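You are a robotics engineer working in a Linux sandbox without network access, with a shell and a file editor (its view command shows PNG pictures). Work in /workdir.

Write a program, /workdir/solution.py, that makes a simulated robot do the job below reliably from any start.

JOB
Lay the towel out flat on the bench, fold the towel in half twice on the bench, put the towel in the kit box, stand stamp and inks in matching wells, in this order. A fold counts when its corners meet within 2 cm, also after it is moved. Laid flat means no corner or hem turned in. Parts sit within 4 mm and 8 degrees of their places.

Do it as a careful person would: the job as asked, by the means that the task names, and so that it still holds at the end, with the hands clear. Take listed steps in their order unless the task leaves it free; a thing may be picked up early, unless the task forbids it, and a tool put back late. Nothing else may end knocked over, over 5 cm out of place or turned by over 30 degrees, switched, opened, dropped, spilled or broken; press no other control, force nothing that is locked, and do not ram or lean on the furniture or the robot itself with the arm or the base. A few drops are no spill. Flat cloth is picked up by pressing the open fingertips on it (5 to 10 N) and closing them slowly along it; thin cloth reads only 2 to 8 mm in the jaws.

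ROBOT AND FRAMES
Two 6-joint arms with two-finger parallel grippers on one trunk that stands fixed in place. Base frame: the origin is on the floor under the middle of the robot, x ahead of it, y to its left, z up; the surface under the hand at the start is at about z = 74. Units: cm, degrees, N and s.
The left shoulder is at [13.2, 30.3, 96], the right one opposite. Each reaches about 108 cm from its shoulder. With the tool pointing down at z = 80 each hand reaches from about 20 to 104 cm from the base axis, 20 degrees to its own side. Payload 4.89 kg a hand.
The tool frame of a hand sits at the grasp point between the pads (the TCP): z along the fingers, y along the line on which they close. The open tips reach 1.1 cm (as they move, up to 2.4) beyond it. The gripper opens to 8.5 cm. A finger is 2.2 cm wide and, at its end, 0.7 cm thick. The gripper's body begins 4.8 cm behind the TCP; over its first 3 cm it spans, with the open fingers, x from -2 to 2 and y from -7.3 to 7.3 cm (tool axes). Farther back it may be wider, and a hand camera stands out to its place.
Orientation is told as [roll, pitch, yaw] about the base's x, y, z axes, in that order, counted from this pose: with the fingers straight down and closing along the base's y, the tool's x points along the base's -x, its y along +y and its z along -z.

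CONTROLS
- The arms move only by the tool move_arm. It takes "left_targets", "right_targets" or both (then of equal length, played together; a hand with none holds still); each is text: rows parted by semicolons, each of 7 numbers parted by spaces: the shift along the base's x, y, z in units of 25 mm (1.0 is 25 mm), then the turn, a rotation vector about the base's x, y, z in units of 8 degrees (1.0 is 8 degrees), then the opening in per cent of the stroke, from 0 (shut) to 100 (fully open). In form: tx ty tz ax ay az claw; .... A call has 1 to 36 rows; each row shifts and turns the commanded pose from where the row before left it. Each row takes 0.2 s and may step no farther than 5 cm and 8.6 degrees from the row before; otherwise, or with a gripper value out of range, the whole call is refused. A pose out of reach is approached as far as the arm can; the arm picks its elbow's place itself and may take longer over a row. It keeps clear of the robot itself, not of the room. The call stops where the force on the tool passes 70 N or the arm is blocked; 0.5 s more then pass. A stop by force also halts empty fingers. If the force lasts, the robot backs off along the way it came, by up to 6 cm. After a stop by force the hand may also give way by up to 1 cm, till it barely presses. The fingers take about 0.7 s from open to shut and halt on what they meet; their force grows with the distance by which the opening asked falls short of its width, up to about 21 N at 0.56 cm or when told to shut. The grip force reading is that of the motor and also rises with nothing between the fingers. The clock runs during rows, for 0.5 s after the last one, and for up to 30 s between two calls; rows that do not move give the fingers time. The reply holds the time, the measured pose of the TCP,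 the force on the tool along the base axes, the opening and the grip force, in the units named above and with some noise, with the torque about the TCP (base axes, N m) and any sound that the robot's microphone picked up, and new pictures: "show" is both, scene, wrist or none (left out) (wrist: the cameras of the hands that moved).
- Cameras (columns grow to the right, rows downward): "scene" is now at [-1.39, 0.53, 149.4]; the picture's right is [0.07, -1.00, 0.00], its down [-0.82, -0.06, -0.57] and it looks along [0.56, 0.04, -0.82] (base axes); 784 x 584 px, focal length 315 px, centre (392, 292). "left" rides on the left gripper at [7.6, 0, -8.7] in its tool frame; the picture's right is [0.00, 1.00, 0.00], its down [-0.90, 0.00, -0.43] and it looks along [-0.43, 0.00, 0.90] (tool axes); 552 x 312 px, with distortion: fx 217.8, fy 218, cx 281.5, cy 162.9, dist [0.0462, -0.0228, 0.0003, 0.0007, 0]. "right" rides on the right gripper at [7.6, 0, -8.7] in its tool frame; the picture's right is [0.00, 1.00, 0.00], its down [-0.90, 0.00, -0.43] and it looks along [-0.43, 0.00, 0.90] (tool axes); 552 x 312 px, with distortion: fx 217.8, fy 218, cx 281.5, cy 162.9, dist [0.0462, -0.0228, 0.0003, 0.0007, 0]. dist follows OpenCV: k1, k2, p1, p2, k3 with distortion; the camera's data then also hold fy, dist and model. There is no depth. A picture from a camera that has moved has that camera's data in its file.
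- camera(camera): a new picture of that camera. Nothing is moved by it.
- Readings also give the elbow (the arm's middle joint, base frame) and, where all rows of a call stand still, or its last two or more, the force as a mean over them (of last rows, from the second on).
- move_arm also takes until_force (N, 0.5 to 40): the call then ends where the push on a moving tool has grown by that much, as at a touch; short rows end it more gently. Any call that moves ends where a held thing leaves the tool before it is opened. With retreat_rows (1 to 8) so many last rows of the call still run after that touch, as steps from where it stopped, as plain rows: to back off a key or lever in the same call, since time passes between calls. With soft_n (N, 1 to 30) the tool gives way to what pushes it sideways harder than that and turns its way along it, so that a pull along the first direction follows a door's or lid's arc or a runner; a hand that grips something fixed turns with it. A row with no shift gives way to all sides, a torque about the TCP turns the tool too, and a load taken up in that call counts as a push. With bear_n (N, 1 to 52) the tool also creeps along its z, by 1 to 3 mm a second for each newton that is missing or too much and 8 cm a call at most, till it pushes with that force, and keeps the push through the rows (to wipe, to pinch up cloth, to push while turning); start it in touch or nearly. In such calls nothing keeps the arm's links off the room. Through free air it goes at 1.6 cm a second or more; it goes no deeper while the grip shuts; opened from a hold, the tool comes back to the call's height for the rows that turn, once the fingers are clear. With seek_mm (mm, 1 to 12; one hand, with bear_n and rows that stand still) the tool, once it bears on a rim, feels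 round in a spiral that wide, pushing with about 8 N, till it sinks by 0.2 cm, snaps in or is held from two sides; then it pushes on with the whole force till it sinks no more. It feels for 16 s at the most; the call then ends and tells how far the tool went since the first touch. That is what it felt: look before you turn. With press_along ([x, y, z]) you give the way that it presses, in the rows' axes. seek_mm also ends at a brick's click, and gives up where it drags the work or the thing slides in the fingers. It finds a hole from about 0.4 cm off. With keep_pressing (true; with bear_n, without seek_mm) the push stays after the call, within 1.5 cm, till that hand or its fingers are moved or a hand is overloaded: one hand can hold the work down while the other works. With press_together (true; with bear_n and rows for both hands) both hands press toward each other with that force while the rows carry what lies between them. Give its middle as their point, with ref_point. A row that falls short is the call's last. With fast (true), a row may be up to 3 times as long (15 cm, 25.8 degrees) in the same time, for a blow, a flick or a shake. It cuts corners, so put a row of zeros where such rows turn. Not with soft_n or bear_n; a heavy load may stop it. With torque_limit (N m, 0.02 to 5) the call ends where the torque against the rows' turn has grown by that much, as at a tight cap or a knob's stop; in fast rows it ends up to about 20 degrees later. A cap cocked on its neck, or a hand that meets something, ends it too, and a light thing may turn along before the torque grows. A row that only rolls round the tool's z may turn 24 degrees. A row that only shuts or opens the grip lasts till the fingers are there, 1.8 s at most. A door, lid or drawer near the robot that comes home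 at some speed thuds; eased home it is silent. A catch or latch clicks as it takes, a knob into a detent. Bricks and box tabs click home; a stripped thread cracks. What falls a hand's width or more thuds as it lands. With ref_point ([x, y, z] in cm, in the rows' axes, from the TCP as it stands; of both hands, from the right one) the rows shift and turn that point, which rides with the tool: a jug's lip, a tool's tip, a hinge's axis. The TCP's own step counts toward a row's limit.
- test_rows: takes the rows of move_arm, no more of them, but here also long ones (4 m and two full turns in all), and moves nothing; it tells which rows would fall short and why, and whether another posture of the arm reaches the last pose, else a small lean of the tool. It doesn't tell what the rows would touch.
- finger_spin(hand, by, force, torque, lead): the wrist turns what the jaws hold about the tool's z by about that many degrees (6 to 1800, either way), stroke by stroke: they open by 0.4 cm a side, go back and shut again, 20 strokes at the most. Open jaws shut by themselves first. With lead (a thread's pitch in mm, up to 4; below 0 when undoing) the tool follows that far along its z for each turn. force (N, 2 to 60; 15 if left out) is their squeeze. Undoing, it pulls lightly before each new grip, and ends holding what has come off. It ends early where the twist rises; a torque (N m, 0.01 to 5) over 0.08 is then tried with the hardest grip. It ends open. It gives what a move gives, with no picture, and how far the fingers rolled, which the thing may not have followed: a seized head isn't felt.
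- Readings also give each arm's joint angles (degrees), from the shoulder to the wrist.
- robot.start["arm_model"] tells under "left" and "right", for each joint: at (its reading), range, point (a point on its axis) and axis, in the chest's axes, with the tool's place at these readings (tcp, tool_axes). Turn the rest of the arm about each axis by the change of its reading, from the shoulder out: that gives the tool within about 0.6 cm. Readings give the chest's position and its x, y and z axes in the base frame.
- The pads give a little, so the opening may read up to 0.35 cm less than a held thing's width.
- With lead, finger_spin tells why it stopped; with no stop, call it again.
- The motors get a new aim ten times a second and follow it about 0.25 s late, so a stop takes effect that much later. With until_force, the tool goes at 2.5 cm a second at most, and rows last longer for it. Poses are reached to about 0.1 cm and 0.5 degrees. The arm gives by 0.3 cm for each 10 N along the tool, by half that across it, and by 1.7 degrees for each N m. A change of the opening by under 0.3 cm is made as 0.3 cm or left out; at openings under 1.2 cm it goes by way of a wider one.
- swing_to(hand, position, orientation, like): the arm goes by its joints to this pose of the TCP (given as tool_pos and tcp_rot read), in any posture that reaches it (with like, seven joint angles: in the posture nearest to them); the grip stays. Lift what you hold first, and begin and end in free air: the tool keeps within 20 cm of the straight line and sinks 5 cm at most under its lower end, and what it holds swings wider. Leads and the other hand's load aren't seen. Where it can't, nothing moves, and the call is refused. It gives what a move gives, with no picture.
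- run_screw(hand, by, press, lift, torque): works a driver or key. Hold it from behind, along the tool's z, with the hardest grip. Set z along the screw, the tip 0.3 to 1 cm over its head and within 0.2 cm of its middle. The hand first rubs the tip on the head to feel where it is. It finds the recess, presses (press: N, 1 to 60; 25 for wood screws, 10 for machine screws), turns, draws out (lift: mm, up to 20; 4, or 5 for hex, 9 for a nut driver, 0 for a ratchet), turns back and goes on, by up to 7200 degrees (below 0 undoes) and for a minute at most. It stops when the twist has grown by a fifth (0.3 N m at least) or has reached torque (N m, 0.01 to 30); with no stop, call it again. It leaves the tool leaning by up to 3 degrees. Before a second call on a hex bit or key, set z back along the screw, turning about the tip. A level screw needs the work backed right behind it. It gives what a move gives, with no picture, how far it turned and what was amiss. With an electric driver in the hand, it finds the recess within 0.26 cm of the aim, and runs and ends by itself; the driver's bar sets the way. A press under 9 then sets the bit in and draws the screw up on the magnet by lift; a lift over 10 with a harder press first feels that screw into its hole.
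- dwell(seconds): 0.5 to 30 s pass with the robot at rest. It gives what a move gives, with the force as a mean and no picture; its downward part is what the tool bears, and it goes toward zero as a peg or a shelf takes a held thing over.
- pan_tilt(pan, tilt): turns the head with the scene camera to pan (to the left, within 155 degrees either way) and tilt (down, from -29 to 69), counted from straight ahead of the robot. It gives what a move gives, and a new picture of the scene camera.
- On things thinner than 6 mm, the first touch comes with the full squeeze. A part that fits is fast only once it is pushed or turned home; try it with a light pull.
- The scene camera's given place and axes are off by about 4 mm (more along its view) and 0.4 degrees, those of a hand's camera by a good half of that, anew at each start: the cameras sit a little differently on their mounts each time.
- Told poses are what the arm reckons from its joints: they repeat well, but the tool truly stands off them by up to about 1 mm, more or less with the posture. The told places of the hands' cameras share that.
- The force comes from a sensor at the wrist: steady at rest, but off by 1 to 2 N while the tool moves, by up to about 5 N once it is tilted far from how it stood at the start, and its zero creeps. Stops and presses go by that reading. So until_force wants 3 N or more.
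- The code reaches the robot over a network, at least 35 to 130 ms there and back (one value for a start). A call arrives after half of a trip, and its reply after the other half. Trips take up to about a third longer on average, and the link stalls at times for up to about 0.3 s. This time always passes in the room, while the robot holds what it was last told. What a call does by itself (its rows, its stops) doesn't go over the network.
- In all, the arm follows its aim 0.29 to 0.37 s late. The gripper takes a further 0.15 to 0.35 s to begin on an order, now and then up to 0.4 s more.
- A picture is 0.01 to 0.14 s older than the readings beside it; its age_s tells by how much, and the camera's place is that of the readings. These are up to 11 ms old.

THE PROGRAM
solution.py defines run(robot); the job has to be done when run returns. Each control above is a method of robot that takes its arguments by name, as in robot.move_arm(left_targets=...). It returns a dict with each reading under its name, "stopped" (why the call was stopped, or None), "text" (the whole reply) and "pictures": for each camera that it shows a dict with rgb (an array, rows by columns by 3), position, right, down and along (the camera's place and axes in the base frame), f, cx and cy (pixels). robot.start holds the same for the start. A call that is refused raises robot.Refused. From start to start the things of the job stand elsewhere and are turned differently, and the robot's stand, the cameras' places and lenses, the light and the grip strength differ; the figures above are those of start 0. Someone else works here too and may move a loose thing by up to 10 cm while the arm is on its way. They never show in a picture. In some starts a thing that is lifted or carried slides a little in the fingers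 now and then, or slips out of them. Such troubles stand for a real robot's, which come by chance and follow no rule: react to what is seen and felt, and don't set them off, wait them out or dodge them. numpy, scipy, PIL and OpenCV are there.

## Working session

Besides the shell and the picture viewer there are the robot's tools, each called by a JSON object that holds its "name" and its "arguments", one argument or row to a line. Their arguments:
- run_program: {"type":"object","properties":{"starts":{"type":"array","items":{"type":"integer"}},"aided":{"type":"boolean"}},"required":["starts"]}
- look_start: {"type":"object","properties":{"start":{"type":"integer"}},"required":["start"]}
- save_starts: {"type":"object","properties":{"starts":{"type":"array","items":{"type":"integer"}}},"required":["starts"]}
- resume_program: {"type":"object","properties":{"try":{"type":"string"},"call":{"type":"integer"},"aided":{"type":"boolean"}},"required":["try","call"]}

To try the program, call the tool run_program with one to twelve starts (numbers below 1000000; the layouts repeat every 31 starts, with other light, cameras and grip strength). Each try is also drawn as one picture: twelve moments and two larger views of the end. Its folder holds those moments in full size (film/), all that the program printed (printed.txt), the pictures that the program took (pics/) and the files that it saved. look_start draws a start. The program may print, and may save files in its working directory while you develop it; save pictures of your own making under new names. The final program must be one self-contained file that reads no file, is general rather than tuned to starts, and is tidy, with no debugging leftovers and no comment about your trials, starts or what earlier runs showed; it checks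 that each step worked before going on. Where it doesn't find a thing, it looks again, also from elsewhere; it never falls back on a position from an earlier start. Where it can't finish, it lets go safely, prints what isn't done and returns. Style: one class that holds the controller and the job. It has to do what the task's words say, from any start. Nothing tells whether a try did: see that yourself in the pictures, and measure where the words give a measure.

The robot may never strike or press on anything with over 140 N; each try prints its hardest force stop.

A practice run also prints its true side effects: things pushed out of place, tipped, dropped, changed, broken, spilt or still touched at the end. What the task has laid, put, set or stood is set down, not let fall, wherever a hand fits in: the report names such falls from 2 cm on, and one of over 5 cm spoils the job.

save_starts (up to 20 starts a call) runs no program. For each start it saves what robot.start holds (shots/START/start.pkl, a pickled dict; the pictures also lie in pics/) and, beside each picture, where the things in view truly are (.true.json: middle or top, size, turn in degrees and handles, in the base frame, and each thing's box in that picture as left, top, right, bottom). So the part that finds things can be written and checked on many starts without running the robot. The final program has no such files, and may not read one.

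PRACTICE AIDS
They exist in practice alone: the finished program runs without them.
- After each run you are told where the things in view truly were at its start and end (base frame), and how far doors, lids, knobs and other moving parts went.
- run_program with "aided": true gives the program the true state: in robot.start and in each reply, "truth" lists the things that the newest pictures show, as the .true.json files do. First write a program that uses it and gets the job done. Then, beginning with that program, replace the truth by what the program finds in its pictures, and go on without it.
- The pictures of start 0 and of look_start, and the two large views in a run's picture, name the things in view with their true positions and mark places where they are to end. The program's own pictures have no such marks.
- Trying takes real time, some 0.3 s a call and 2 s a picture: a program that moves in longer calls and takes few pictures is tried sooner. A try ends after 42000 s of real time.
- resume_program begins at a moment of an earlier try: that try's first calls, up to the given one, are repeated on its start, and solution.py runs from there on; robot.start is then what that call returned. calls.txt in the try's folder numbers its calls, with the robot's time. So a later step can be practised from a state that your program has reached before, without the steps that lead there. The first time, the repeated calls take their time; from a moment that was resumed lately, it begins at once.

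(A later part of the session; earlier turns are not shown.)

```bash
cd /workdir && cat dev/harness.py dev/x.py dev/build.sh dev/ed.py dev/off.py dev/gs.py dev/seq.py dev/save.py dev/x1.py; ls; ls runs | tail -30
```

```text
import builtins, pickle, time, sys, traceback
np.set_printoptions(precision=1, suppress=True, linewidth=200)
def log(*a):
    with open('log.txt','a') as f: builtins.print(*a,file=f)
def r1(v): return np.round(np.asarray(v,float),1).tolist()
class Dev(KitJob):
    def __init__(self, robot):
        super().__init__(robot); self.n=0; self.truth={}; self.t0=time.time(); self.note(robot.start,'start')
    def note(self,r,control):
        for t in r.get('truth') or []: self.truth[t['name']+('_top' if 'top' in t else '')]=t
        with open('states.pkl','ab') as f: pickle.dump((self.n,control,{k:v for k,v in self.state.items() if k not in('pictures','truth')},dict(self.truth),dict(self.mount_error)),f)
    def call(self, control, **kw):
        names=[f.name for f in traceback.extract_stack()[:-1] if f.name not in('call','send','move','go','run','<module>','<dictcomp>','<listcomp>','picture','wrapper') and hasattr(self,f.name)]
        try: r=super().call(control,**kw)
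        except self.robot.Refused as e:
            log('REFUSED',control,'/'.join(names),str(e)[:200]); raise
        self.n+=1; self.note(r,control); s=self.state
        hands=[h for h in HANDS if h+'_targets' in kw]
        log(f"{self.n} t{s['time']:.0f} r{time.time()-self.t0:.0f}",'/'.join(names[-3:]),kw.get('camera',''),*[f"{h[0]}{r1(self.pose(h))} F{r1(s[h+'_force'])} w{s[h+'_grip_width']}".replace(', ',',') for h in hands],(r.get('stopped') or '')[:90] if hands else '')
        if 'seek_mm' in kw: log('   ',[l for l in r['text'].split('\n') if 'touch' in l or 'felt' in l or 'drag' in l])
        if getattr(self,'watch',None) and hands: t=self.truth[self.watch]; log('      ',t['centre'],t['yaw'],t['tilt'],self.truth['kit box']['centre'],self.truth['kit box']['yaw'],np.round(self.pose('right'),2).tolist(),s['right_torque'])
        return r
    def tw(self,tag=''):
        t=self.truth.get('towel')
        if t: log('   TOWEL',tag,str(t['own_corners']).replace(', ',','),t['lies_open'],t['top_z'])
    def keep(self,name,obj):
        pickle.dump(obj,open(name+'.pkl','wb'))
def guarded(f):
    def run(robot):
        j=Dev(robot)
        try: f(j)
        except Exception: log(traceback.format_exc()); print('EXC',traceback.format_exc()[-120:])
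    return run
def traced(name):
    f=getattr(KitJob,name)
    def wrapper(self,*a,**k):
        self.keep('ctx%03d'%self.n,{x:v for x,v in vars(self).items() if x in('bench','box','parts','site','towel_near','mount_error','done')}) if name in('find_towel',) else None
        try: r=f(self,*a,**k)
        except RuntimeError as e: log('>>',name,'FAILED at',self.n,str(e)[:90]); raise
        if name=='find_towel':
            b=self.box_round(r); t=self.truth.get('towel',{})
            log('>> SEEN',self.n,'area',round(r.area/16.27),'true',t.get('lies_open'),*([b.sides,b.missing,round(b.stray,1)] if b else []),'Z',*([np.array(t['own_corners'])[:,2]-74.1,np.linalg.norm(np.diff(np.array(t['own_corners']+t['own_corners'][:1])[:,:2],axis=0),axis=1)] if t else []))
            self.draw(r,f'v{self.n:03d}')
        elif name=='pinch':
            K=np.array(self.truth['towel']['own_corners']) if 'towel' in self.truth else np.zeros((1,3)); out=[]
            for h,g in a[0].items():
                d=K-self.pose(h)[:3]; i=np.linalg.norm(d,axis=1).argmin()
                out+=[h[0],'w',self.width(h),'c%d'%i,np.array([d[i,:2]@g.out,d[i,:2]@self.leftward(g.out),d[i,2]]),'lean',round(np.hypot(*g.pose[4:6])),'sw',round(self.wrap(self.heading(g.out)-self.heading(getattr(g,'tip',g).out)))]
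            log('>> pinch',self.n,*out)
        elif name in('release','put_down'): self.tw()
        if name in('trail','spread','put_down','slide','iron'): log('>>',name,'done',self.n)
        return r
    setattr(Dev,name,wrapper)
for name in('find_towel','pinch','release','spread','draw_out','trail','put_down','slide','iron'): traced(name)
def _sil(self,pictures,*a):
    self.last=pictures; return KitJob.silhouette(self,pictures,*a)
def _draw(self,shape,name):
    g=self.grid_around(shape.centre,36,0.2,74.25); W=0; I=0
    for p in self.last:
        rgb,v=self.sample(p,g.points); ray=g.points-p.position; w=(v*(ray[...,2]**2/(ray**2).sum(2))**16)[...,None]; W=W+w; I=I+w*rgb
    im=np.clip(I/(W+1e-30),0,255).astype(np.uint8)[::-1,::-1,::-1].copy()
    px=lambda p:tuple(int(round(v)) for v in (len(im)-1-(np.asarray(p)[:2]-g.origin)/g.cell)[::-1])
    for p,c in zip(shape.outline[::4],shape.cut[::4]): cv2.circle(im,px(p),0,(0,0,255) if c else (0,255,0))
    for t in self.tips_of(shape):
        if t.angle<140: cv2.putText(im,str(round(t.angle)),px(t.point+3*t.out+[-1,2]),0,.35,(0,0,160))
    for i,c in enumerate(self.truth.get('towel',{}).get('own_corners',[])): cv2.circle(im,px(c),3,(255,0,255))
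    cv2.putText(im,name,(3,12),0,.45,(0,0,0)); cv2.imwrite(name+'.png',im)
Dev.silhouette=_sil; Dev.draw=_draw
def resumed(f):
    """for resume_program: finds the earlier try by its start state and restores the job's memory"""
    def run(robot):
        import zlib,base64
        saved=pickle.loads(zlib.decompress(base64.b64decode(SAVED)))
        key=min(saved,key=lambda k:abs(saved[k][0]['time']-robot.start['time'])*0.05+np.linalg.norm(np.subtract(saved[k][0]['left_tool_pos'],robot.start['left_tool_pos']))+np.linalg.norm(np.subtract(saved[k][0]['right_tool_pos'],robot.start['right_tool_pos'])))
        st,ctx=saved[key]
        robot.start.setdefault('arm_model',st['arm_model'])
        for k,v in st.items(): robot.start.setdefault(k,v)
        j=Dev(robot); vars(j).update(ctx); j.key=key; log('>> resumed',key)
        j.bench.grid=j.grid(ROOM,0.5,BENCH_Z); j.bench.inside=np.minimum(np.float32(j.bench.inside),j.bench.grid.points[...,0]-20); j.bench.clear=np.float32(j.bench.clear)
        for h in HANDS:
            if j.width(h)<1: j.opening[h]=0.0
        try: f(j)
        except Exception: log(traceback.format_exc()); print('EXC',traceback.format_exc()[-120:])
    return run
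def gaps(j,tag):
    if 'towel' not in j.truth: return
    K=np.array(j.truth['towel']['own_corners']); d=lambda a,b:round(float(np.linalg.norm(K[a]-K[b])),1)
    A=np.array([[*j.site.ahead,0],[*j.site.left,0],[0,0,1]]); low=K[:,2].argmin()
    log('>> GAP',tag,j.n,'03/12',d(0,3),d(1,2),*(['01/23',d(0,1),d(2,3),'02/13',d(0,2),d(1,3),str(r1((K-[*K[low,:2],74.1])@A.T)).replace(' ','')] if d(0,1)<25 else [r1(A@(K[0]-K[3])),r1(A@(K[1]-K[2]))]),'top',round(j.truth['towel']['top_z']-74,1))
def after(name,tag,look=False):
    f=getattr(Dev,name)
    def wrapper(self,*a,**k):
        if self.phase and name=='release':
            for h in a[0]: self.call('camera',camera=h)
            gaps(self,self.phase+'.hold'); log('>> w',*[(h[0],self.width(h),0) for h in a[0]])
        r=f(self,*a,**k)
        if self.phase:
            if look:
                for h in a[0]: self.call('camera',camera=h)
            gaps(self,self.phase+'.'+tag)
            if name=='find_towel':
                b=self.box_round(r); log('>> BOX',self.n,b.sides,b.missing,round(b.stray,1))
            if name=='pinch': log('>> w',*[(h[0],self.width(h),float(g.bite),round(np.hypot(*g.pose[4:6]))) for h,g in a[0].items()])
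        return r
    setattr(Dev,name,wrapper)
Dev.phase=''
after('release','rel',True); after('find_towel','see'); after('pinch','pin',True)
def _iron(self,corners,strokes,*a):
    KitJob.iron(self,corners,strokes,*a)
    if self.phase:
        self.travel({h:self.viewpoint(h,c.point-3*c.out,24,[self.pose(h)[3]]) for h,c in corners.items()},over=BENCH_Z+8,opening=STROKE)
        for h in corners: self.call('camera',camera=h)
        gaps(self,self.phase+'.iron')
    log('>> iron done',self.n)
Dev.iron=_iron
@guarded
def run(j):
    global CREASE_BITES
    j.survey(); log('>> @site',j.site.centre,j.site.angle)
    odd=int(j.robot.start['pictures']['scene']['rgb'].sum())%2
    for k in range(3):
        CREASE_BITES=[(1.6,2.2,2.8),(4.5,5.2,3.8)][(k+odd)%2]
        j.phase=''; shape=j.lay_flat(); log('>> FLAT',j.n,round(j.state['time']))
        try:
            j.phase='f1'; j.fold_lengthwise(shape)
            j.phase='f2'; h=j.fold_crosswise(3)
            j.phase='bx'; j.box_towel(h,3); log('>> BOXED',j.n,round(j.state['time']))
        except RuntimeError as e:
            log('>> ERR',j.n,str(e)[:100]); j.phase=''; j.put_down()
        if j.state['time']>850: break
class Late(Exception): pass
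_ft=Dev.find_towel
def _limited(self,*a):
    if not self.phase and self.state['time']>1050: raise Late()
    return _ft(self,*a)
Dev.find_towel=_limited
#!/bin/bash
# usage: build.sh [wrapper files]
cd /workdir; cat src/*.py > dev/core.py; cat dev/core.py "$@" > solution.py; python3 -m py_compile solution.py
def sub(f,a,b):
    f='/workdir/src/'+f if '/' not in f else f
    s=open(f).read(); assert s.count(a)==1,(f,a,s.count(a)); open(f,'w').write(s.replace(a,b))
def method(f,name,new):
    import re
    f='/workdir/src/'+f; s=open(f).read()
    m=re.search(r'(    @staticmethod\n)?    def '+name+r'\(.*?\n(?=\n    (def |@|# ---)|\n*\Z)',s,re.S); assert m,name
    rest=s[m.end():]
    open(f,'w').write(s[:m.start()]+(new.strip('\n')+'\n'+rest if new else rest[1:]))
import sys,pickle,numpy as np
sys.path.insert(0,'/workdir/dev')
from core import *
np.set_printoptions(precision=1,suppress=True,linewidth=200)
LAY={0:(67,15.5),1:(82,-29.5),2:(67,10.5),3:(82,-19.5),4:(87,-14.5),5:(97,-34.5),6:(87,-24.5),7:(77,-24.5),8:(67,-24.5),9:(92,-29.5),11:(62,-9.5),12:(62,10.5),15:(97,-24.5),16:(72,20.5),17:(102,-19.5),18:(72,15.5),22:(77,10.5),25:(82,-39.5),26:(72,-19.5),29:(87,-54.5)}
def job(s):
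    st=pickle.load(open('/workdir/shots/%d/start.pkl'%s,'rb'))
    j=KitJob(SimpleNamespace(start=st)); b=np.array(LAY[s])+[.3,0]
    g=j.grid(ROOM,.5,74); P=g.points[...,:2]
    j.bench=SimpleNamespace(grid=g,inside=np.min([41.5,79]-abs(P-b),axis=2),clutter=np.linalg.norm(P-b-[-5.3,-58],axis=2)<14)
    c=b+[-23.5,5]; j.box=SimpleNamespace(along=np.array([1.,0]),across=np.array([0,1.]),centre=c,bay=c+[0,3.3])
    j.parts={n:b+[-21+d,-18] for n,d in zip(INKS+('stamp',),(-12,-6,6,12,0))}
    j.mark_obstacles(); j.site=j.choose_site(); return j
import glob,json
from t5 import recs
_R={}
def replay(run,n,j=None):
    """the job as it was at camera call n of a run, and that picture"""
    R=_R.setdefault(run,None) or recs('/workdir/runs/'+run); _R[run]=R
    cams=[r for r in R if r[1] in('camera','pan_tilt')]; fs=sorted(glob.glob(f'/workdir/runs/{run}/pics/*.png'),key=lambda f:int(f.split('/')[-1].split('_')[0]))[-len(cams):]
    r,f=next((r,f) for r,f in zip(cams,fs) if r[0]==n)
    if j is None:
        j=KitJob(SimpleNamespace(start=r[2])); cs=sorted(glob.glob(f'/workdir/runs/{run}/ctx*.pkl'))
        vars(j).update(pickle.load(open(([c for c in cs if int(c.split('ctx')[1][:-4])<=n] or cs[:1])[-1],'rb')))
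    j.state.update(r[2]); j.truth=r[3]; raw=json.load(open(f[:-3]+'json')); raw['rgb']=cv2.imread(f)[...,::-1]; j.file=f
    return j,j.prepared(f.split('_')[-1][:-4],raw)
def sheet(T,c):
    T=list(T); T+=[T[0]*0]*(-len(T)%c); cv2.imwrite('/workdir/tmp/a.png',np.vstack([np.hstack(T[i:i+c]) for i in range(0,len(T),c)]))
# compact summary of towel runs: gs.py RUNPREFIX
import sys,glob,re; sys.path.insert(0,'dev'); from t5 import *
for run in sorted(glob.glob('runs/'+sys.argv[1]+'*'),key=lambda r:int(r.split('start')[1])):
    R={r[0]:r for r in recs(run)}; o=[]
    for l in open(run+'/log.txt'):
        w=l.split()
        if l.startswith('>> GAP') and not w[2].endswith('pin'):
            K=np.array(R[int(w[3])][3]['towel']['own_corners']); D=np.linalg.norm(K[:,None]-K,axis=2)
            o.append(f'{w[2]}@{w[3]} '+(f'{D.max():.1f}' if D.max()<25 else f'{D[0,3]:.1f}/{D[1,2]:.1f}'))
        elif l.startswith('>> w'): o.append('w'+','.join(re.findall(r"', ([\d.]+),",l)))
        elif re.match('>> (FLAT|BOXED|ERR|PART|DONE)',l): o.append(('\n  ' if 'FLAT' in l else '')+' '.join(w[1:])[:60])
        elif re.match(r'\w*Error',l): o.append(l.strip()[:80])
    print(run[5:],' '.join(o))
# seq.py RUN first last : sheet of top views with the action that followed
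import sys,glob,re,cv2,numpy as np
T=[]
for spec in sys.argv[1:]:
    run,a,b=(spec.split(':')+['0','9999'])[:3] if spec.count(':')==0 else spec.split(':')
    acts={}; n=None
    for l in open(f'runs/{run}/log.txt'):
        w=l.split()
        if l.startswith('>> SEEN'): n=int(w[2]); acts[n]=[]
        elif n and l.startswith('>> pinch'):
            acts[n].append(' '.join(f'{h}{x} d{np.linalg.norm(np.array(v.split(),float)):.0f}' for h,x,v in re.findall(r'([lr]) w ([\d.]+) c\d \[([^\]]*)\]',l)))
        elif n and l.startswith('>>') and w[1] not in('GAP','BOX','w'): acts[n].append(' '.join(x for x in w[1:] if x not in('done','at') and not x.isdigit())[:36])
    for n in acts:
        if int(a)<=n<=int(b):
            im=cv2.resize(cv2.imread(f'runs/{run}/v{n:03d}.png')[20:-20],(250,222),interpolation=cv2.INTER_AREA)
            for i,s in enumerate([f'{run[9:]}/{n}']+acts[n][:4]): cv2.putText(im,s,(2,11+12*i),0,.4,(0,0,0) if i else (0,0,255))
            T.append(im)
c=7; T+=[T[0]*0]*(-len(T)%c); cv2.imwrite('tmp/a.png',np.vstack([np.hstack(T[i:i+c]) for i in range(0,len(T),c)]))
# usage: save.py run:call ...  -> dev/saved.py
import sys,pickle,glob,zlib,base64,numpy as np
sys.path.insert(0,'dev'); from t5 import recs
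out={}
for a in sys.argv[1:]:
    run,n=a.split(':'); n=int(n)
    st=[r for r in recs('runs/'+run) if r[0]==n][0][2]
    fs=sorted(glob.glob(f'runs/{run}/ctx*.pkl')); f=([f for f in fs if int(f[-7:-4])<=n] or fs[:1])[-1]
    c=pickle.load(open(f,'rb')); b=c['bench']; b.grid=None; b.inside=np.float16(np.round(b.inside*8)/8); b.clear=np.float16(np.round(b.clear*8)/8)
    out[a]=(st,c)
open('dev/saved.py','w').write('SAVED=%r\n'%base64.b64encode(zlib.compress(pickle.dumps(out),9)))
def trial(j,c,end,hand,bite,opening,thick,force,cap,sym=False,rows=10,frac=0.5):
    j.roll_over=lambda step,w:np.minimum(np.degrees(step/(w+0.7)),cap)
    p=(1-frac)*c['near'][end].point+frac*c['far'][end].point; out=c['near'][end].aside
    pose=j.stance(hand,p-(bite-opening/2)*out,out,opening,j.roll_over(thick,opening))
    j.touch_down({hand:pose},{hand:opening})
    j.stroke({hand:out},opening,force,(2,1,2),thick); tq=np.array(j.state[hand+'_torque'])[:2]@j.leftward(out); z=j.pose(hand)[2]+j.shortening(opening)-74
    j.stroke({hand:out*(1e-3 if sym else 1)},0.0,force,(1,rows,3),thick); w0=j.width(hand); low=j.pose(hand)
    j.move({hand:[j.shifted(low,-0.5*out,BENCH_Z+5)]},step=1.5)
    j.call('camera',camera=hand)
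    K=np.array(j.truth['towel']['own_corners']); K=K[np.argsort(np.linalg.norm(K[:,:2]-p,axis=1))[:2]]-j.pose(hand)[:3]
    log('>> X',j.n,end[0],bite,opening,thick,force,cap,'arm',round(-100*tq/force,1),'z',round(z,2),'w',w0,j.width(hand),r1(K[:,2]))
    j.move({hand:[low+[0,0,0.4,0,0,0]]},step=1.5)
    j.stroke({hand:out},7.0,4,(0,8,4),0.0); j.lift([hand],6)
@resumed
def run(j):
    j.towel_near=np.array([60.,25.])
    for a in [(4.5,5.3,.2,8,16),(4.5,5.3,.2,12,3),(4.0,3.3,0,8,0,True),(3.3,4.1,.2,12,4),(4.5,5.3,.1,12,2),(5.2,4.5,0,8,0,True),(4.5,5.3,.35,8,16),(5.2,6.0,.2,12,3)]:
        c=j.corners_of(j.find_towel())
        for end in HANDS: trial(j,c,end,'left',*a)
__pycache__
dev
pics
runs
shots
solution.py
src
start0
tmp
030_start5
030_start8
031_start1
031_start11
031_start16
031_start17
031_start2
031_start22
031_start5
031_start8
032_start1
033_start1
034_start0
034_start12
034_start15
034_start16
034_start17
034_start22
034_start26
034_start29
034_start3
034_start4
034_start7
034_start9
035_start12
035_start15
035_start16
035_start22
035_start3
035_start9
```

```bash
cd /workdir && rm -f tmp/a.png && python3 dev/seq.py 034_start4:0:330 034_start7:0:330 034_start0:0:300 && python3 dev/gs.py 034; grep -n "def fold_lengthwise" -A28 tmp/src_016/60_fold.py | head -60
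```

```text
034_start0 
  FLAT 144 347 w0.23,0.2 ERR 157 the towel slipped from a hand
034_start3 
034_start4 
  FLAT 273 675 w0.0,0.2 f1.hold@284 31.4/33.4 w0.0 f1.rel@289 31.4/33.4 w0.16 f1.hold@301 4.7/2.2 w0.16,0.2 f1.rel@307 5.0/1.9 f1.iron@315 4.2/1.8 f2.see@320 4.2/1.8 w0.32 f2.hold@328 7.7 w0.32 f2.rel@333 5.6 f2.iron@339 5.8 bx.see@345 5.8 bx.see@354 5.8 ERR 354 the towel's corners don't meet
034_start7 
  FLAT 258 652 w0.16,0.16 f1.hold@273 2.7/0.6 w0.16,0.16 f1.rel@279 2.8/0.3 f1.iron@287 2.0/0.6 f2.see@292 2.0/0.6 w0.35 f2.hold@300 3.3 w0.35 f2.rel@305 2.7 f2.iron@311 2.6 bx.see@317 2.6 bx.see@327 2.6 w0.23 bx.hold@335 2.5 w0.23 bx.rel@340 2.5 bx.see@345 2.5 BOXED 345 850
034_start9 
  FLAT 168 379 w0.21,0.23 f1.hold@183 4.1/3.0 w0.21,0.23 f1.rel@189 3.7/2.0 f1.iron@197 2.5/1.7 f2.see@202 2.5/1.7 w0.68 f2.hold@210 5.7 w0.73 f2.rel@215 5.8 f2.iron@221 5.0 bx.see@227 5.0 bx.see@237 5.0 w0.36 bx.hold@245 4.3 w0.36 bx.rel@250 4.3 bx.see@254 4.3 BOXED 254 566 
  FLAT 404 932 w0.23,0.23 f1.hold@419 3.3/3.0 w0.21,0.16 f1.rel@425 1.3/1.6 f1.iron@433 1.0/1.1 f2.see@438 1.0/1.1 w0.36 f2.hold@446 8.7 w0.36 f2.rel@451 6.4 f2.iron@457 3.1 bx.see@463 3.1 bx.see@475 5.7 bx.see@483 5.7 w0.31 bx.hold@491 5.7 w0.31 bx.rel@496 5.7 bx.see@500 5.7 BOXED 500 1140
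034_start12 
034_start15 
034_start16 
  FLAT 78 165 w0.26,0.19 f1.hold@93 3.0/2.5 w0.19,0.19 f1.rel@99 2.2/2.4 f1.iron@107 1.1/1.2 f2.see@109 1.1/1.2 w0.93 f2.hold@118 9.0 w0.32 f2.rel@123 2.4 f2.iron@129 2.4 bx.see@136 2.4 bx.see@145 2.4 w0.19 bx.hold@154 3.1 w0.19 bx.rel@159 3.2 bx.see@164 3.2 BOXED 164 346 
  FLAT 326 706 w0.19,0.16 f1.hold@341 5.3/2.3 w0.16,0.16 f1.rel@347 0.5/0.4 f1.iron@355 0.6/0.4 f2.see@357 0.6/0.4 w0.61 f2.hold@366 5.5 w0.61 f2.rel@371 1.9 f2.iron@373 1.9 bx.see@381 1.9 bx.see@390 1.9 w1.09 bx.hold@398 1.8 w1.09 bx.rel@403 1.7 bx.see@409 1.7 ERR 409 the towel hangs over the wall of the box
034_start17 
  FLAT 438 1048 w0.16,0.21 f1.hold@453 4.0/2.7 w0.16,0.21 f1.rel@459 4.3/4.4 f1.iron@467 4.7/4.2 f2.see@469 4.7/4.2 w0.31 f2.hold@478 6.4 w0.31 f2.rel@483 4.8 f2.iron@489 4.7 bx.see@495 4.7 ERR 495 no hand reaches behind the box
034_start22 
  FLAT 56 122 w0.17,0.17 f1.hold@71 2.8/3.3 w0.17,0.17 f1.rel@77 1.3/1.8 f1.iron@85 1.9/1.4 f2.see@87 1.9/1.4 w1.04 f2.hold@96 23.9 w0.76 f2.rel@101 25.7/1.2 f2.iron@107 26.9/1.2 bx.see@114 26.9/1.2 ERR 114 the towel's corners don't meet
034_start26 
034_start29 
  FLAT 472 1054 w0.21,0.29 f1.hold@487 1.1/3.2 w0.21,0.29 f1.rel@493 0.6/3.5 f1.iron@501 0.6/2.1 f2.see@503 0.6/2.1 w0.36 f2.hold@512 7.3 w0.36 f2.rel@517 2.2 f2.iron@523 1.5 bx.see@529 1.5 bx.see@540 1.6 w0.55 bx.hold@548 2.0 w0.55 bx.rel@553 2.3 bx.see@557 2.3 ERR 557 the towel hangs over the wall of the box
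3:    def fold_lengthwise(self, shape):
4-        """Bring the far corners over onto the near ones."""
5-        corners = self.corners_of(shape)
6-        grips = self.take(self.plan_pair(shape, corners["far"]))
7-        paths, outs = {}, {hand: corners["near"][hand].out for hand in HANDS}
8-        for hand, grip in grips.items():
9-            start = self.shifted(self.pose(hand), z=BENCH_Z + 1.0)
10-            last = self.laying_pose(hand, corners["near"][hand].point - 2.5 * outs[hand], BENCH_Z + 1.2,
11-                                    grip.pose[3] + grip.turn, outs[hand])
12-            paths[hand] = [(1 - part) * start + part * last + [0, 0, rise, 0, 0, 0]
13-                           for part, rise in ((0.12, 4.5), (0.42, 11), (0.58, 11), (0.88, 4.5), (1, 0))]
14-        self.carry(paths, step=2.0, ease=3)
15-        self.release(outs)
16-
```

View /workdir/tmp/a.png

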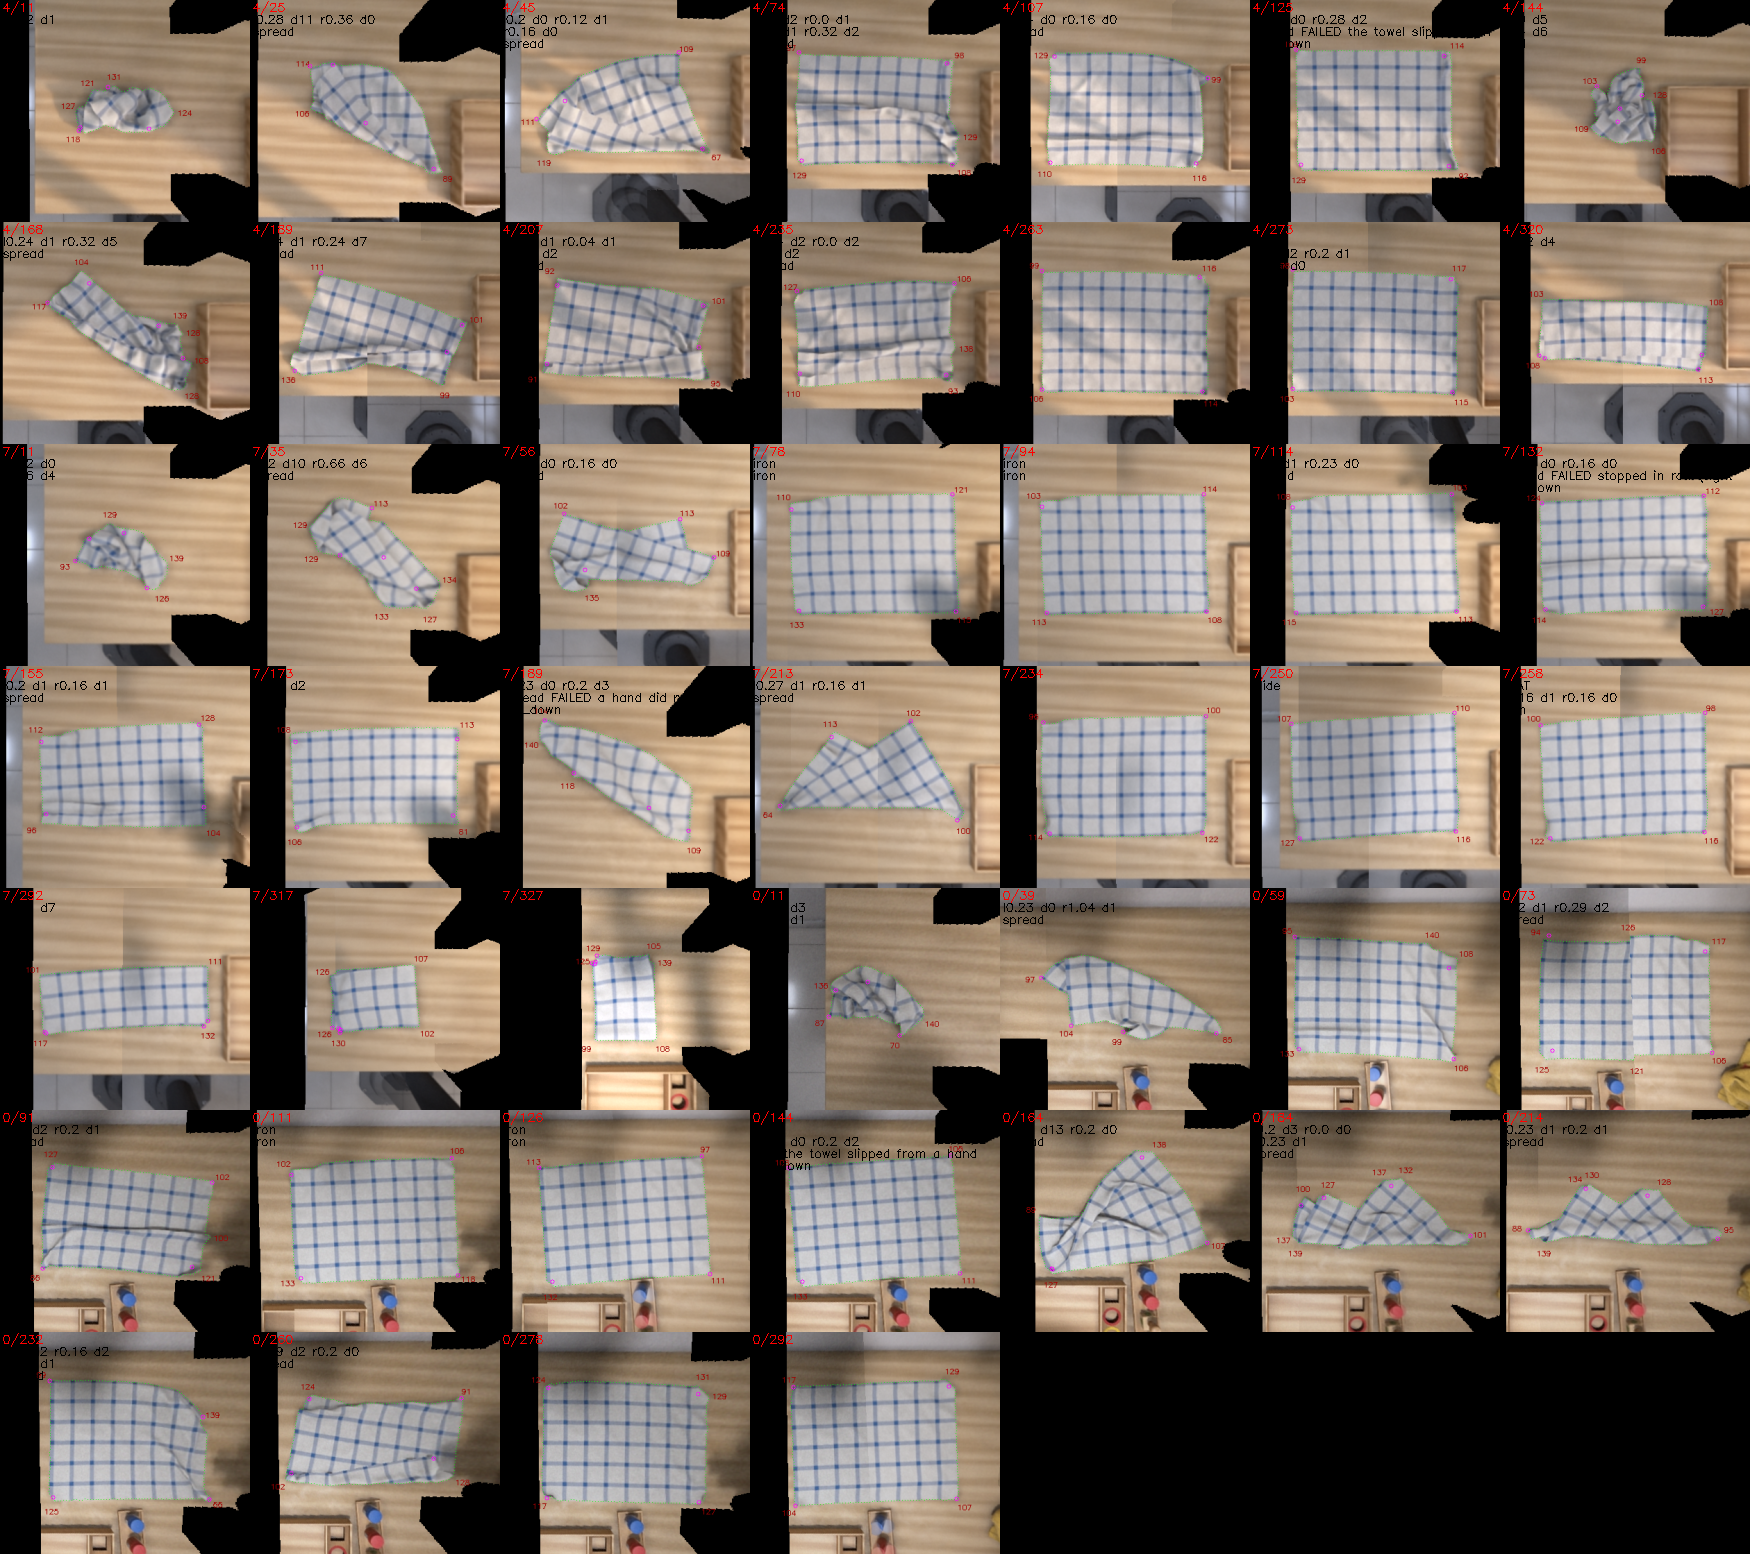

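```bash
cd /workdir && cp -r src tmp/src_035 && grep -n "SEEN\|FLAT\|@site" runs/034_start16/log.txt | head -6; grep -n "SEEN\|FLAT\|@site" runs/034_start22/log.txt | head -5; sed -n '76,80p' runs/034_start16/calls.txt | cut -c1-100; head -3 runs/033_start1/log.txt; cat dev/t5.py | head -8
cat > dev/x1.py <<'E'
def snap(j,tag,hands=HANDS):
    for h in hands: j.call('camera',camera=h)
    j.call('camera',camera='scene')
    K=np.array(j.truth['towel']['own_corners']); log('>> K',tag,j.n,str(r1(K-[*j.site.centre,74.1])).replace(' ',''),'top',round(j.truth['towel']['top_z']-74,1),[j.width(h) for h in hands])
def ridge(j,points,way,opening=6.4,force=8):
    poses={h:j.stance(h,p,way,opening) for h,p in points.items()}; log('>> poses',poses)
    j.touch_down(poses,dict.fromkeys(poses,opening))
    j.stroke({h:way*1e-3 for h in poses},0.0,force,(4,10,3))
    j.lift(poses,3,step=1.0)
def lay(j,ends,way,L,yaws=None,floor=BENCH_Z,reserve=5):
    paths={}
    for h,e in ends.items():
        last=j.laying_pose(h,e,floor+1.3,yaws[h] if yaws else j.pose(h)[3],way)
        paths[h]=[j.at(e-(L+reserve)*way,floor+L+2.5,last[3]),j.at(e-(L+reserve-4)*way,floor+L-1.5,last[3],last[4:6]/2),j.shifted(last,-3*way,floor+3),last]
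    j.carry({h:[j.shifted(j.pose(h),z=max(p[0][2],j.pose(h)[2])),p[0]] for h,p in paths.items()},step=2.0,ease=5)
    snap(j,'hang',ends)
    j.carry({h:p[1:] for h,p in paths.items()},step=1.5,ease=3)
    snap(j,'laid',ends)
@resumed
def run(j):
    j.towel_near=j.site.centre
    shape=j.find_towel(); c=j.corners_of(shape); way=j.unit(c['far']['left'].ahead+c['far']['right'].ahead)
    j.call('pan_tilt',pan=j.heading(shape.centre),tilt=40.)
    pts={h:(c['far'][h].point+c['near'][h].point)/2-3*c['far'][h].aside for h in HANDS}
    ridge(j,pts,way); snap(j,'pinched')
    lay(j,{h:p-1*way for h,p in pts.items()},way,15.0)
    j.release({h:way for h in HANDS}); j.towel_near=shape.centre-8*way
    shape=j.find_towel(); snap(j,'f1',['left']); c=j.corners_of(shape); way=j.unit(c['far']['left'].aside+c['near']['left'].aside)
    mid=j.box_round(shape).corners.mean(axis=0); h='left'
    ridge(j,{h:mid},way,force=10); snap(j,'pinched',[h])
    lay(j,{h:mid+12*way+5*j.site.ahead},way,21.5)
    j.release({h:way}); j.towel_near=mid
    shape=j.find_towel(36); snap(j,'f2',[h]); c=j.corners_of(shape); way=j.unit(c['far']['left'].aside+c['near']['left'].aside)
    g=j.edge_grip(h,(c['far']['left'].point+c['near']['left'].point)/2,way,3.2,4*LAYER)
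    j.pinch({h:g},g.thickness); snap(j,'pinched',[h])
    j.carry({h:[j.at(j.pose(h)[:2]-12*way,BENCH_Z+28,j.pose(h)[3])]},step=2.0,ease=5)
    inward=-j.box.along; yaw=j.pose(h)[3]+j.wrap(j.heading(inward)-j.heading(way))
    lay(j,{h:j.box.bay+10*inward},inward,21.5,{h:yaw},TRAY_Z)
    j.release({h:inward},draw=1.4); j.towel_near=j.box.bay
    j.find_towel(36); snap(j,'box',[h])
E
python3 dev/save.py 034_start16:78 034_start22:56 034_start9:168 && dev/build.sh dev/harness.py dev/saved.py dev/x1.py
```

```text
14:>> @site [89.  3.] 0.0
17:>> SEEN 15 area 15 true 0.14 [39.2 51.8 10.1 78.7] [26.2  1.1 37.2 27.1] 6.3 Z [0. 0. 0. 5.] [15.3 19.5 23.2  7.8]
48:>> SEEN 40 area 37 true 0.36 [27.  19.2 28.9 67.7] [13.3  0.2  0.1  3.9] 4.5 Z [0.1 0.  2.6 0. ] [28.6 23.8 45.8  7.6]
72:>> SEEN 60 area 72 true 0.71 [34.8 16.9 43.  74.4] [11.8  0.1  0.1 16.2] 14.1 Z [0.2 0.3 2.2 0. ] [46.5 31.4 41.7 13.9]
94:>> SEEN 78 area 98 true 0.97 [33.5 46.7 34.3 47. ] [0.4 0.1 0.2 0.7] 0.6 Z [0.  1.3 0.4 0.1] [46.3 34.  46.1 34. ]
95:>> FLAT 78 165
10:>> @site [90.  0.] 0.0
13:>> SEEN 11 area 17 true 0.16 [36.1  2.1 25.8 55.7] [22.8  0.1  0.1  8.3] 7.3 Z [0.  0.1 0.  4.9] [15.3 20.4 23.3  5.1]
46:>> SEEN 38 area 44 true 0.44 [38.6 34.8 46.1 27.1] [6.7 0.  9.4 0.5] 4.1 Z [0.  1.1 0.  0. ] [22.1 32.1 43.9 12.5]
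68:>> SEEN 56 area 99 true 0.98 [34.5 47.1 34.1 46.6] [0.4 0.8 0.7 0.4] 0.7 Z [0. 0. 0. 0.] [47.  33.6 44.1 33.6]
69:>> FLAT 56 122
76 162.2 s move_arm
77 164.9 s move_arm
78 164.9 s camera
79 169.4 s move_arm
80 169.5 s camera
>> resumed 031_start1:174
1 t402 r2 find_towel/look_at/travel  l[60.0,33.3,114.4,-89.8,-0.1,0.2] F[-0.3,-0.7,-0.1] w8.47 
2 t402 r2 find_towel/look_at left 
import pickle,sys,numpy as np
np.set_printoptions(precision=1,suppress=True,linewidth=200)
def recs(run):
    o=[]
    with open(run+'/states.pkl','rb') as f:
        while True:
            try:o.append(pickle.load(f))
            except EOFError:return o
```

{"name": "resume_program", "arguments": {
  "try": "034_start16",
  "call": 78,
  "aided": true
}}

```text
start 16: the program ran to its end; ended at 304 s after 73 calls; force stops 0; side effects: none; picture: runs/036_start16/film.png
truly, at the start (base frame, cm): towel middle [68.4, 85.1, 77.0], its own corners [[62.0, 96.3, 74.1], [74.4, 87.3, 74.1], [59.4, 74.8, 74.1], [69.8, 95.5, 79.1]], 14% lying open; bench top [72.3, 20.5, 74.0], turned -90.0 degrees; kit box top [48.8, 28.8, 74.5], turned -90.0 degrees; dot stamp middle [53.6, 0.7, 77.6], turned 176.0 degrees; red ink pot middle [60.2, 0.2, 76.9], turned -94.0 degrees; yellow ink pot middle [47.0, 1.2, 76.9], turned -94.0 degrees; green ink pot middle [40.4, 1.6, 76.9], turned -94.0 degrees; blue ink pot middle [66.8, -0.2, 76.9], turned -94.0 degrees; ink tray middle [53.6, 0.7, 74.5], turned -94.0 degrees; kit box middle [48.8, 25.5, 75.8], turned -90.0 degrees
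truly, at the end (base frame, cm): towel middle [52.6, 30.2, 75.7], its own corners [[60.0, 18.5, 74.7], [61.2, 27.9, 75.5], [66.1, 25.7, 75.5], [66.2, 39.2, 75.6]], 31% lying open; bench top [72.3, 20.5, 74.0], turned -90.0 degrees; kit box top [48.8, 28.8, 74.5], turned -90.0 degrees; dot stamp middle [53.6, 0.7, 77.6], turned 176.0 degrees; red ink pot middle [60.2, 0.2, 76.9], turned -94.0 degrees; yellow ink pot middle [47.0, 1.2, 76.9], turned -94.0 degrees; green ink pot middle [40.4, 1.6, 76.9], turned -94.0 degrees; blue ink pot middle [66.8, -0.2, 76.9], turned -94.0 degrees; kit box middle [48.8, 25.5, 75.8], turned -90.0 degrees; yellow t-shirt middle [67.0, -37.5, 76.2], its own corners (two of the hem, then the upper outer ends) [[61.9, -39.8, 74.3], [67.4, -36.9, 74.2], [70.2, -43.7, 74.1], [62.6, -26.0, 74.1]], the middle of its top edge [71.5, -34.0, 74.2], 22% lying open; ink tray middle [53.6, 0.7, 74.5], turned -94.0 degrees
```

```bash
cd /workdir; grep "^>> [KpS]\|Error\|REF" runs/036_start16/log.txt | cut -c1-220; ls runs/036_start16/pics/*.png | wc -l; cat dev/mont.py; rm -f tmp/a.png; python3 - <<'E'
import glob,cv2,numpy as np
fs=sorted(glob.glob('runs/036_start16/pics/*.png'))
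T=[]
for f in fs:
    im=cv2.imread(f)
    if 'scene' in f: im=im[170:350,232:552]
    im=cv2.resize(im,(320,180)); cv2.putText(im,f.split('/')[-1],(2,12),0,.45,(0,0,255)); T.append(im)
c=6;T+=[T[0]*0]*(-len(T)%c); cv2.imwrite('tmp/a.png',np.vstack([np.hstack(T[i:i+c]) for i in range(0,len(T),c)]))
E
```

```text
>> SEEN 2 area 98 true 0.97 [33.5 46.7 34.3 46.9] [0.4 0.  0.1 0.7] 0.6 Z [0.  1.3 0.4 0.1] [46.3 34.  46.1 34. ]
>> poses {'left': array([ 89.3,  22.3,  74. , -90.6,  -0. ,   0. ]), 'right': array([ 90.5, -18.5,  74. ,  89.4,   0. ,   0. ])}
>> K pinched 11 [[-12.9,23.4,0.0],[-11.9,-24.0,1.2],[14.6,-24.7,0.2],[13.4,22.3,0.1]] top 4.8 [0.29, 0.26]
>> K hang 15 [[-23.4,24.2,4.6],[-21.7,-22.4,2.7],[-17.5,-24.7,4.1],[-19.1,22.1,3.7]] top 19.6 [0.29, 0.26]
>> K laid 19 [[-14.2,23.5,0.0],[-13.7,-23.5,0.7],[-9.1,-25.2,0.0],[-10.3,21.8,0.0]] top 3.6 [0.29, 0.29]
>> SEEN 25 area 49 true 0.49 [16.5 49.3 17.2 46.9] [0.4 1.  2.1 0.9] 1.8 Z [0.  0.5 0.  0. ] [47.   4.9 46.9  4.2]
>> K f1 27 [[-14.1,23.5,0.0],[-13.8,-23.5,0.5],[-9.2,-25.2,0.0],[-10.3,21.7,0.0]] top 2.4 [8.51]
>> poses {'left': array([83. ,  2. , 74. ,  1.9,  0. ,  0. ])}
>> K pinched 33 [[-14.9,19.6,0.0],[-13.7,-21.1,0.5],[-8.9,-23.2,0.0],[-10.1,19.3,0.0]] top 6.2 [0.29]
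>> K hang 36 [[-4.5,-14.3,1.3],[-1.9,-18.6,2.9],[2.2,-14.1,0.0],[0.4,-14.0,1.7]] top 26.9 [0.29]
>> K laid 39 [[-7.9,-9.2,0.0],[-6.6,-9.8,0.8],[-0.9,-12.4,0.3],[-2.4,-7.8,1.6]] top 4.2 [0.26]
>> SEEN 48 area 28 true 0.27 [16.9 29.5 20.  22.4] [1.6 1.  5.5 0.1] 3.5 Z [0.  0.7 0.3 1.5] [1.6 6.3 4.8 5.7]
>> K f2 50 [[-7.9,-9.2,0.0],[-6.5,-9.9,0.7],[-0.8,-12.5,0.3],[-2.3,-7.9,1.5]] top 4.2 [8.51]
>> pinch 54 l w 0.19 c3 [-18.7   3.6  -1.2] lean 5 sw 0
>> K pinched 56 [[-7.9,-9.1,0.0],[-6.5,-9.6,1.3],[-0.7,-12.2,0.3],[-2.3,-7.7,1.5]] top 4.4 [0.19]
>> K hang 60 [[-22.9,16.4,2.2],[-23.2,24.4,1.7],[-12.6,18.6,1.6],[-12.9,31.9,1.3]] top 25.7 [0.19]
>> K laid 63 [[-29.0,15.5,0.6],[-27.8,24.9,1.5],[-22.9,22.6,1.4],[-22.8,36.2,1.5]] top 5.3 [0.19]
>> SEEN 71 area 32 true 0.31 [19.6 23.1 37.1 25.6] [1.6 0.1 9.1 3.3] 4.1 Z [0.6 1.4 1.4 1.5] [ 9.5  5.4 13.5 21.6]
>> K box 73 [[-29.0,15.5,0.6],[-27.8,24.9,1.4],[-22.9,22.7,1.4],[-22.8,36.2,1.5]] top 5.3 [8.48]
35
import sys,cv2,numpy as np,glob,os
def mont(files,out,cols=3,scale=1.0):
    ims=[]
    for f in files:
        im=cv2.imread(f) if isinstance(f,str) else f
        if scale!=1: im=cv2.resize(im,None,fx=scale,fy=scale,interpolation=cv2.INTER_CUBIC if scale>1 else cv2.INTER_AREA)
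        if isinstance(f,str): cv2.putText(im,os.path.basename(f)[:-4],(5,16),0,0.5,(0,0,255),1)
        ims.append(im)
    H=max(i.shape[0] for i in ims);W=max(i.shape[1] for i in ims)
    rows=(len(ims)+cols-1)//cols
    o=np.zeros((rows*H,min(cols,len(ims))*W,3),np.uint8)
    for k,i in enumerate(ims): o[k//cols*H:k//cols*H+i.shape[0],k%cols*W:k%cols*W+i.shape[1]]=i
    cv2.imwrite(out,o)
if __name__=='__main__':
    mont(sys.argv[4:],sys.argv[1],int(sys.argv[2]),float(sys.argv[3]))
```

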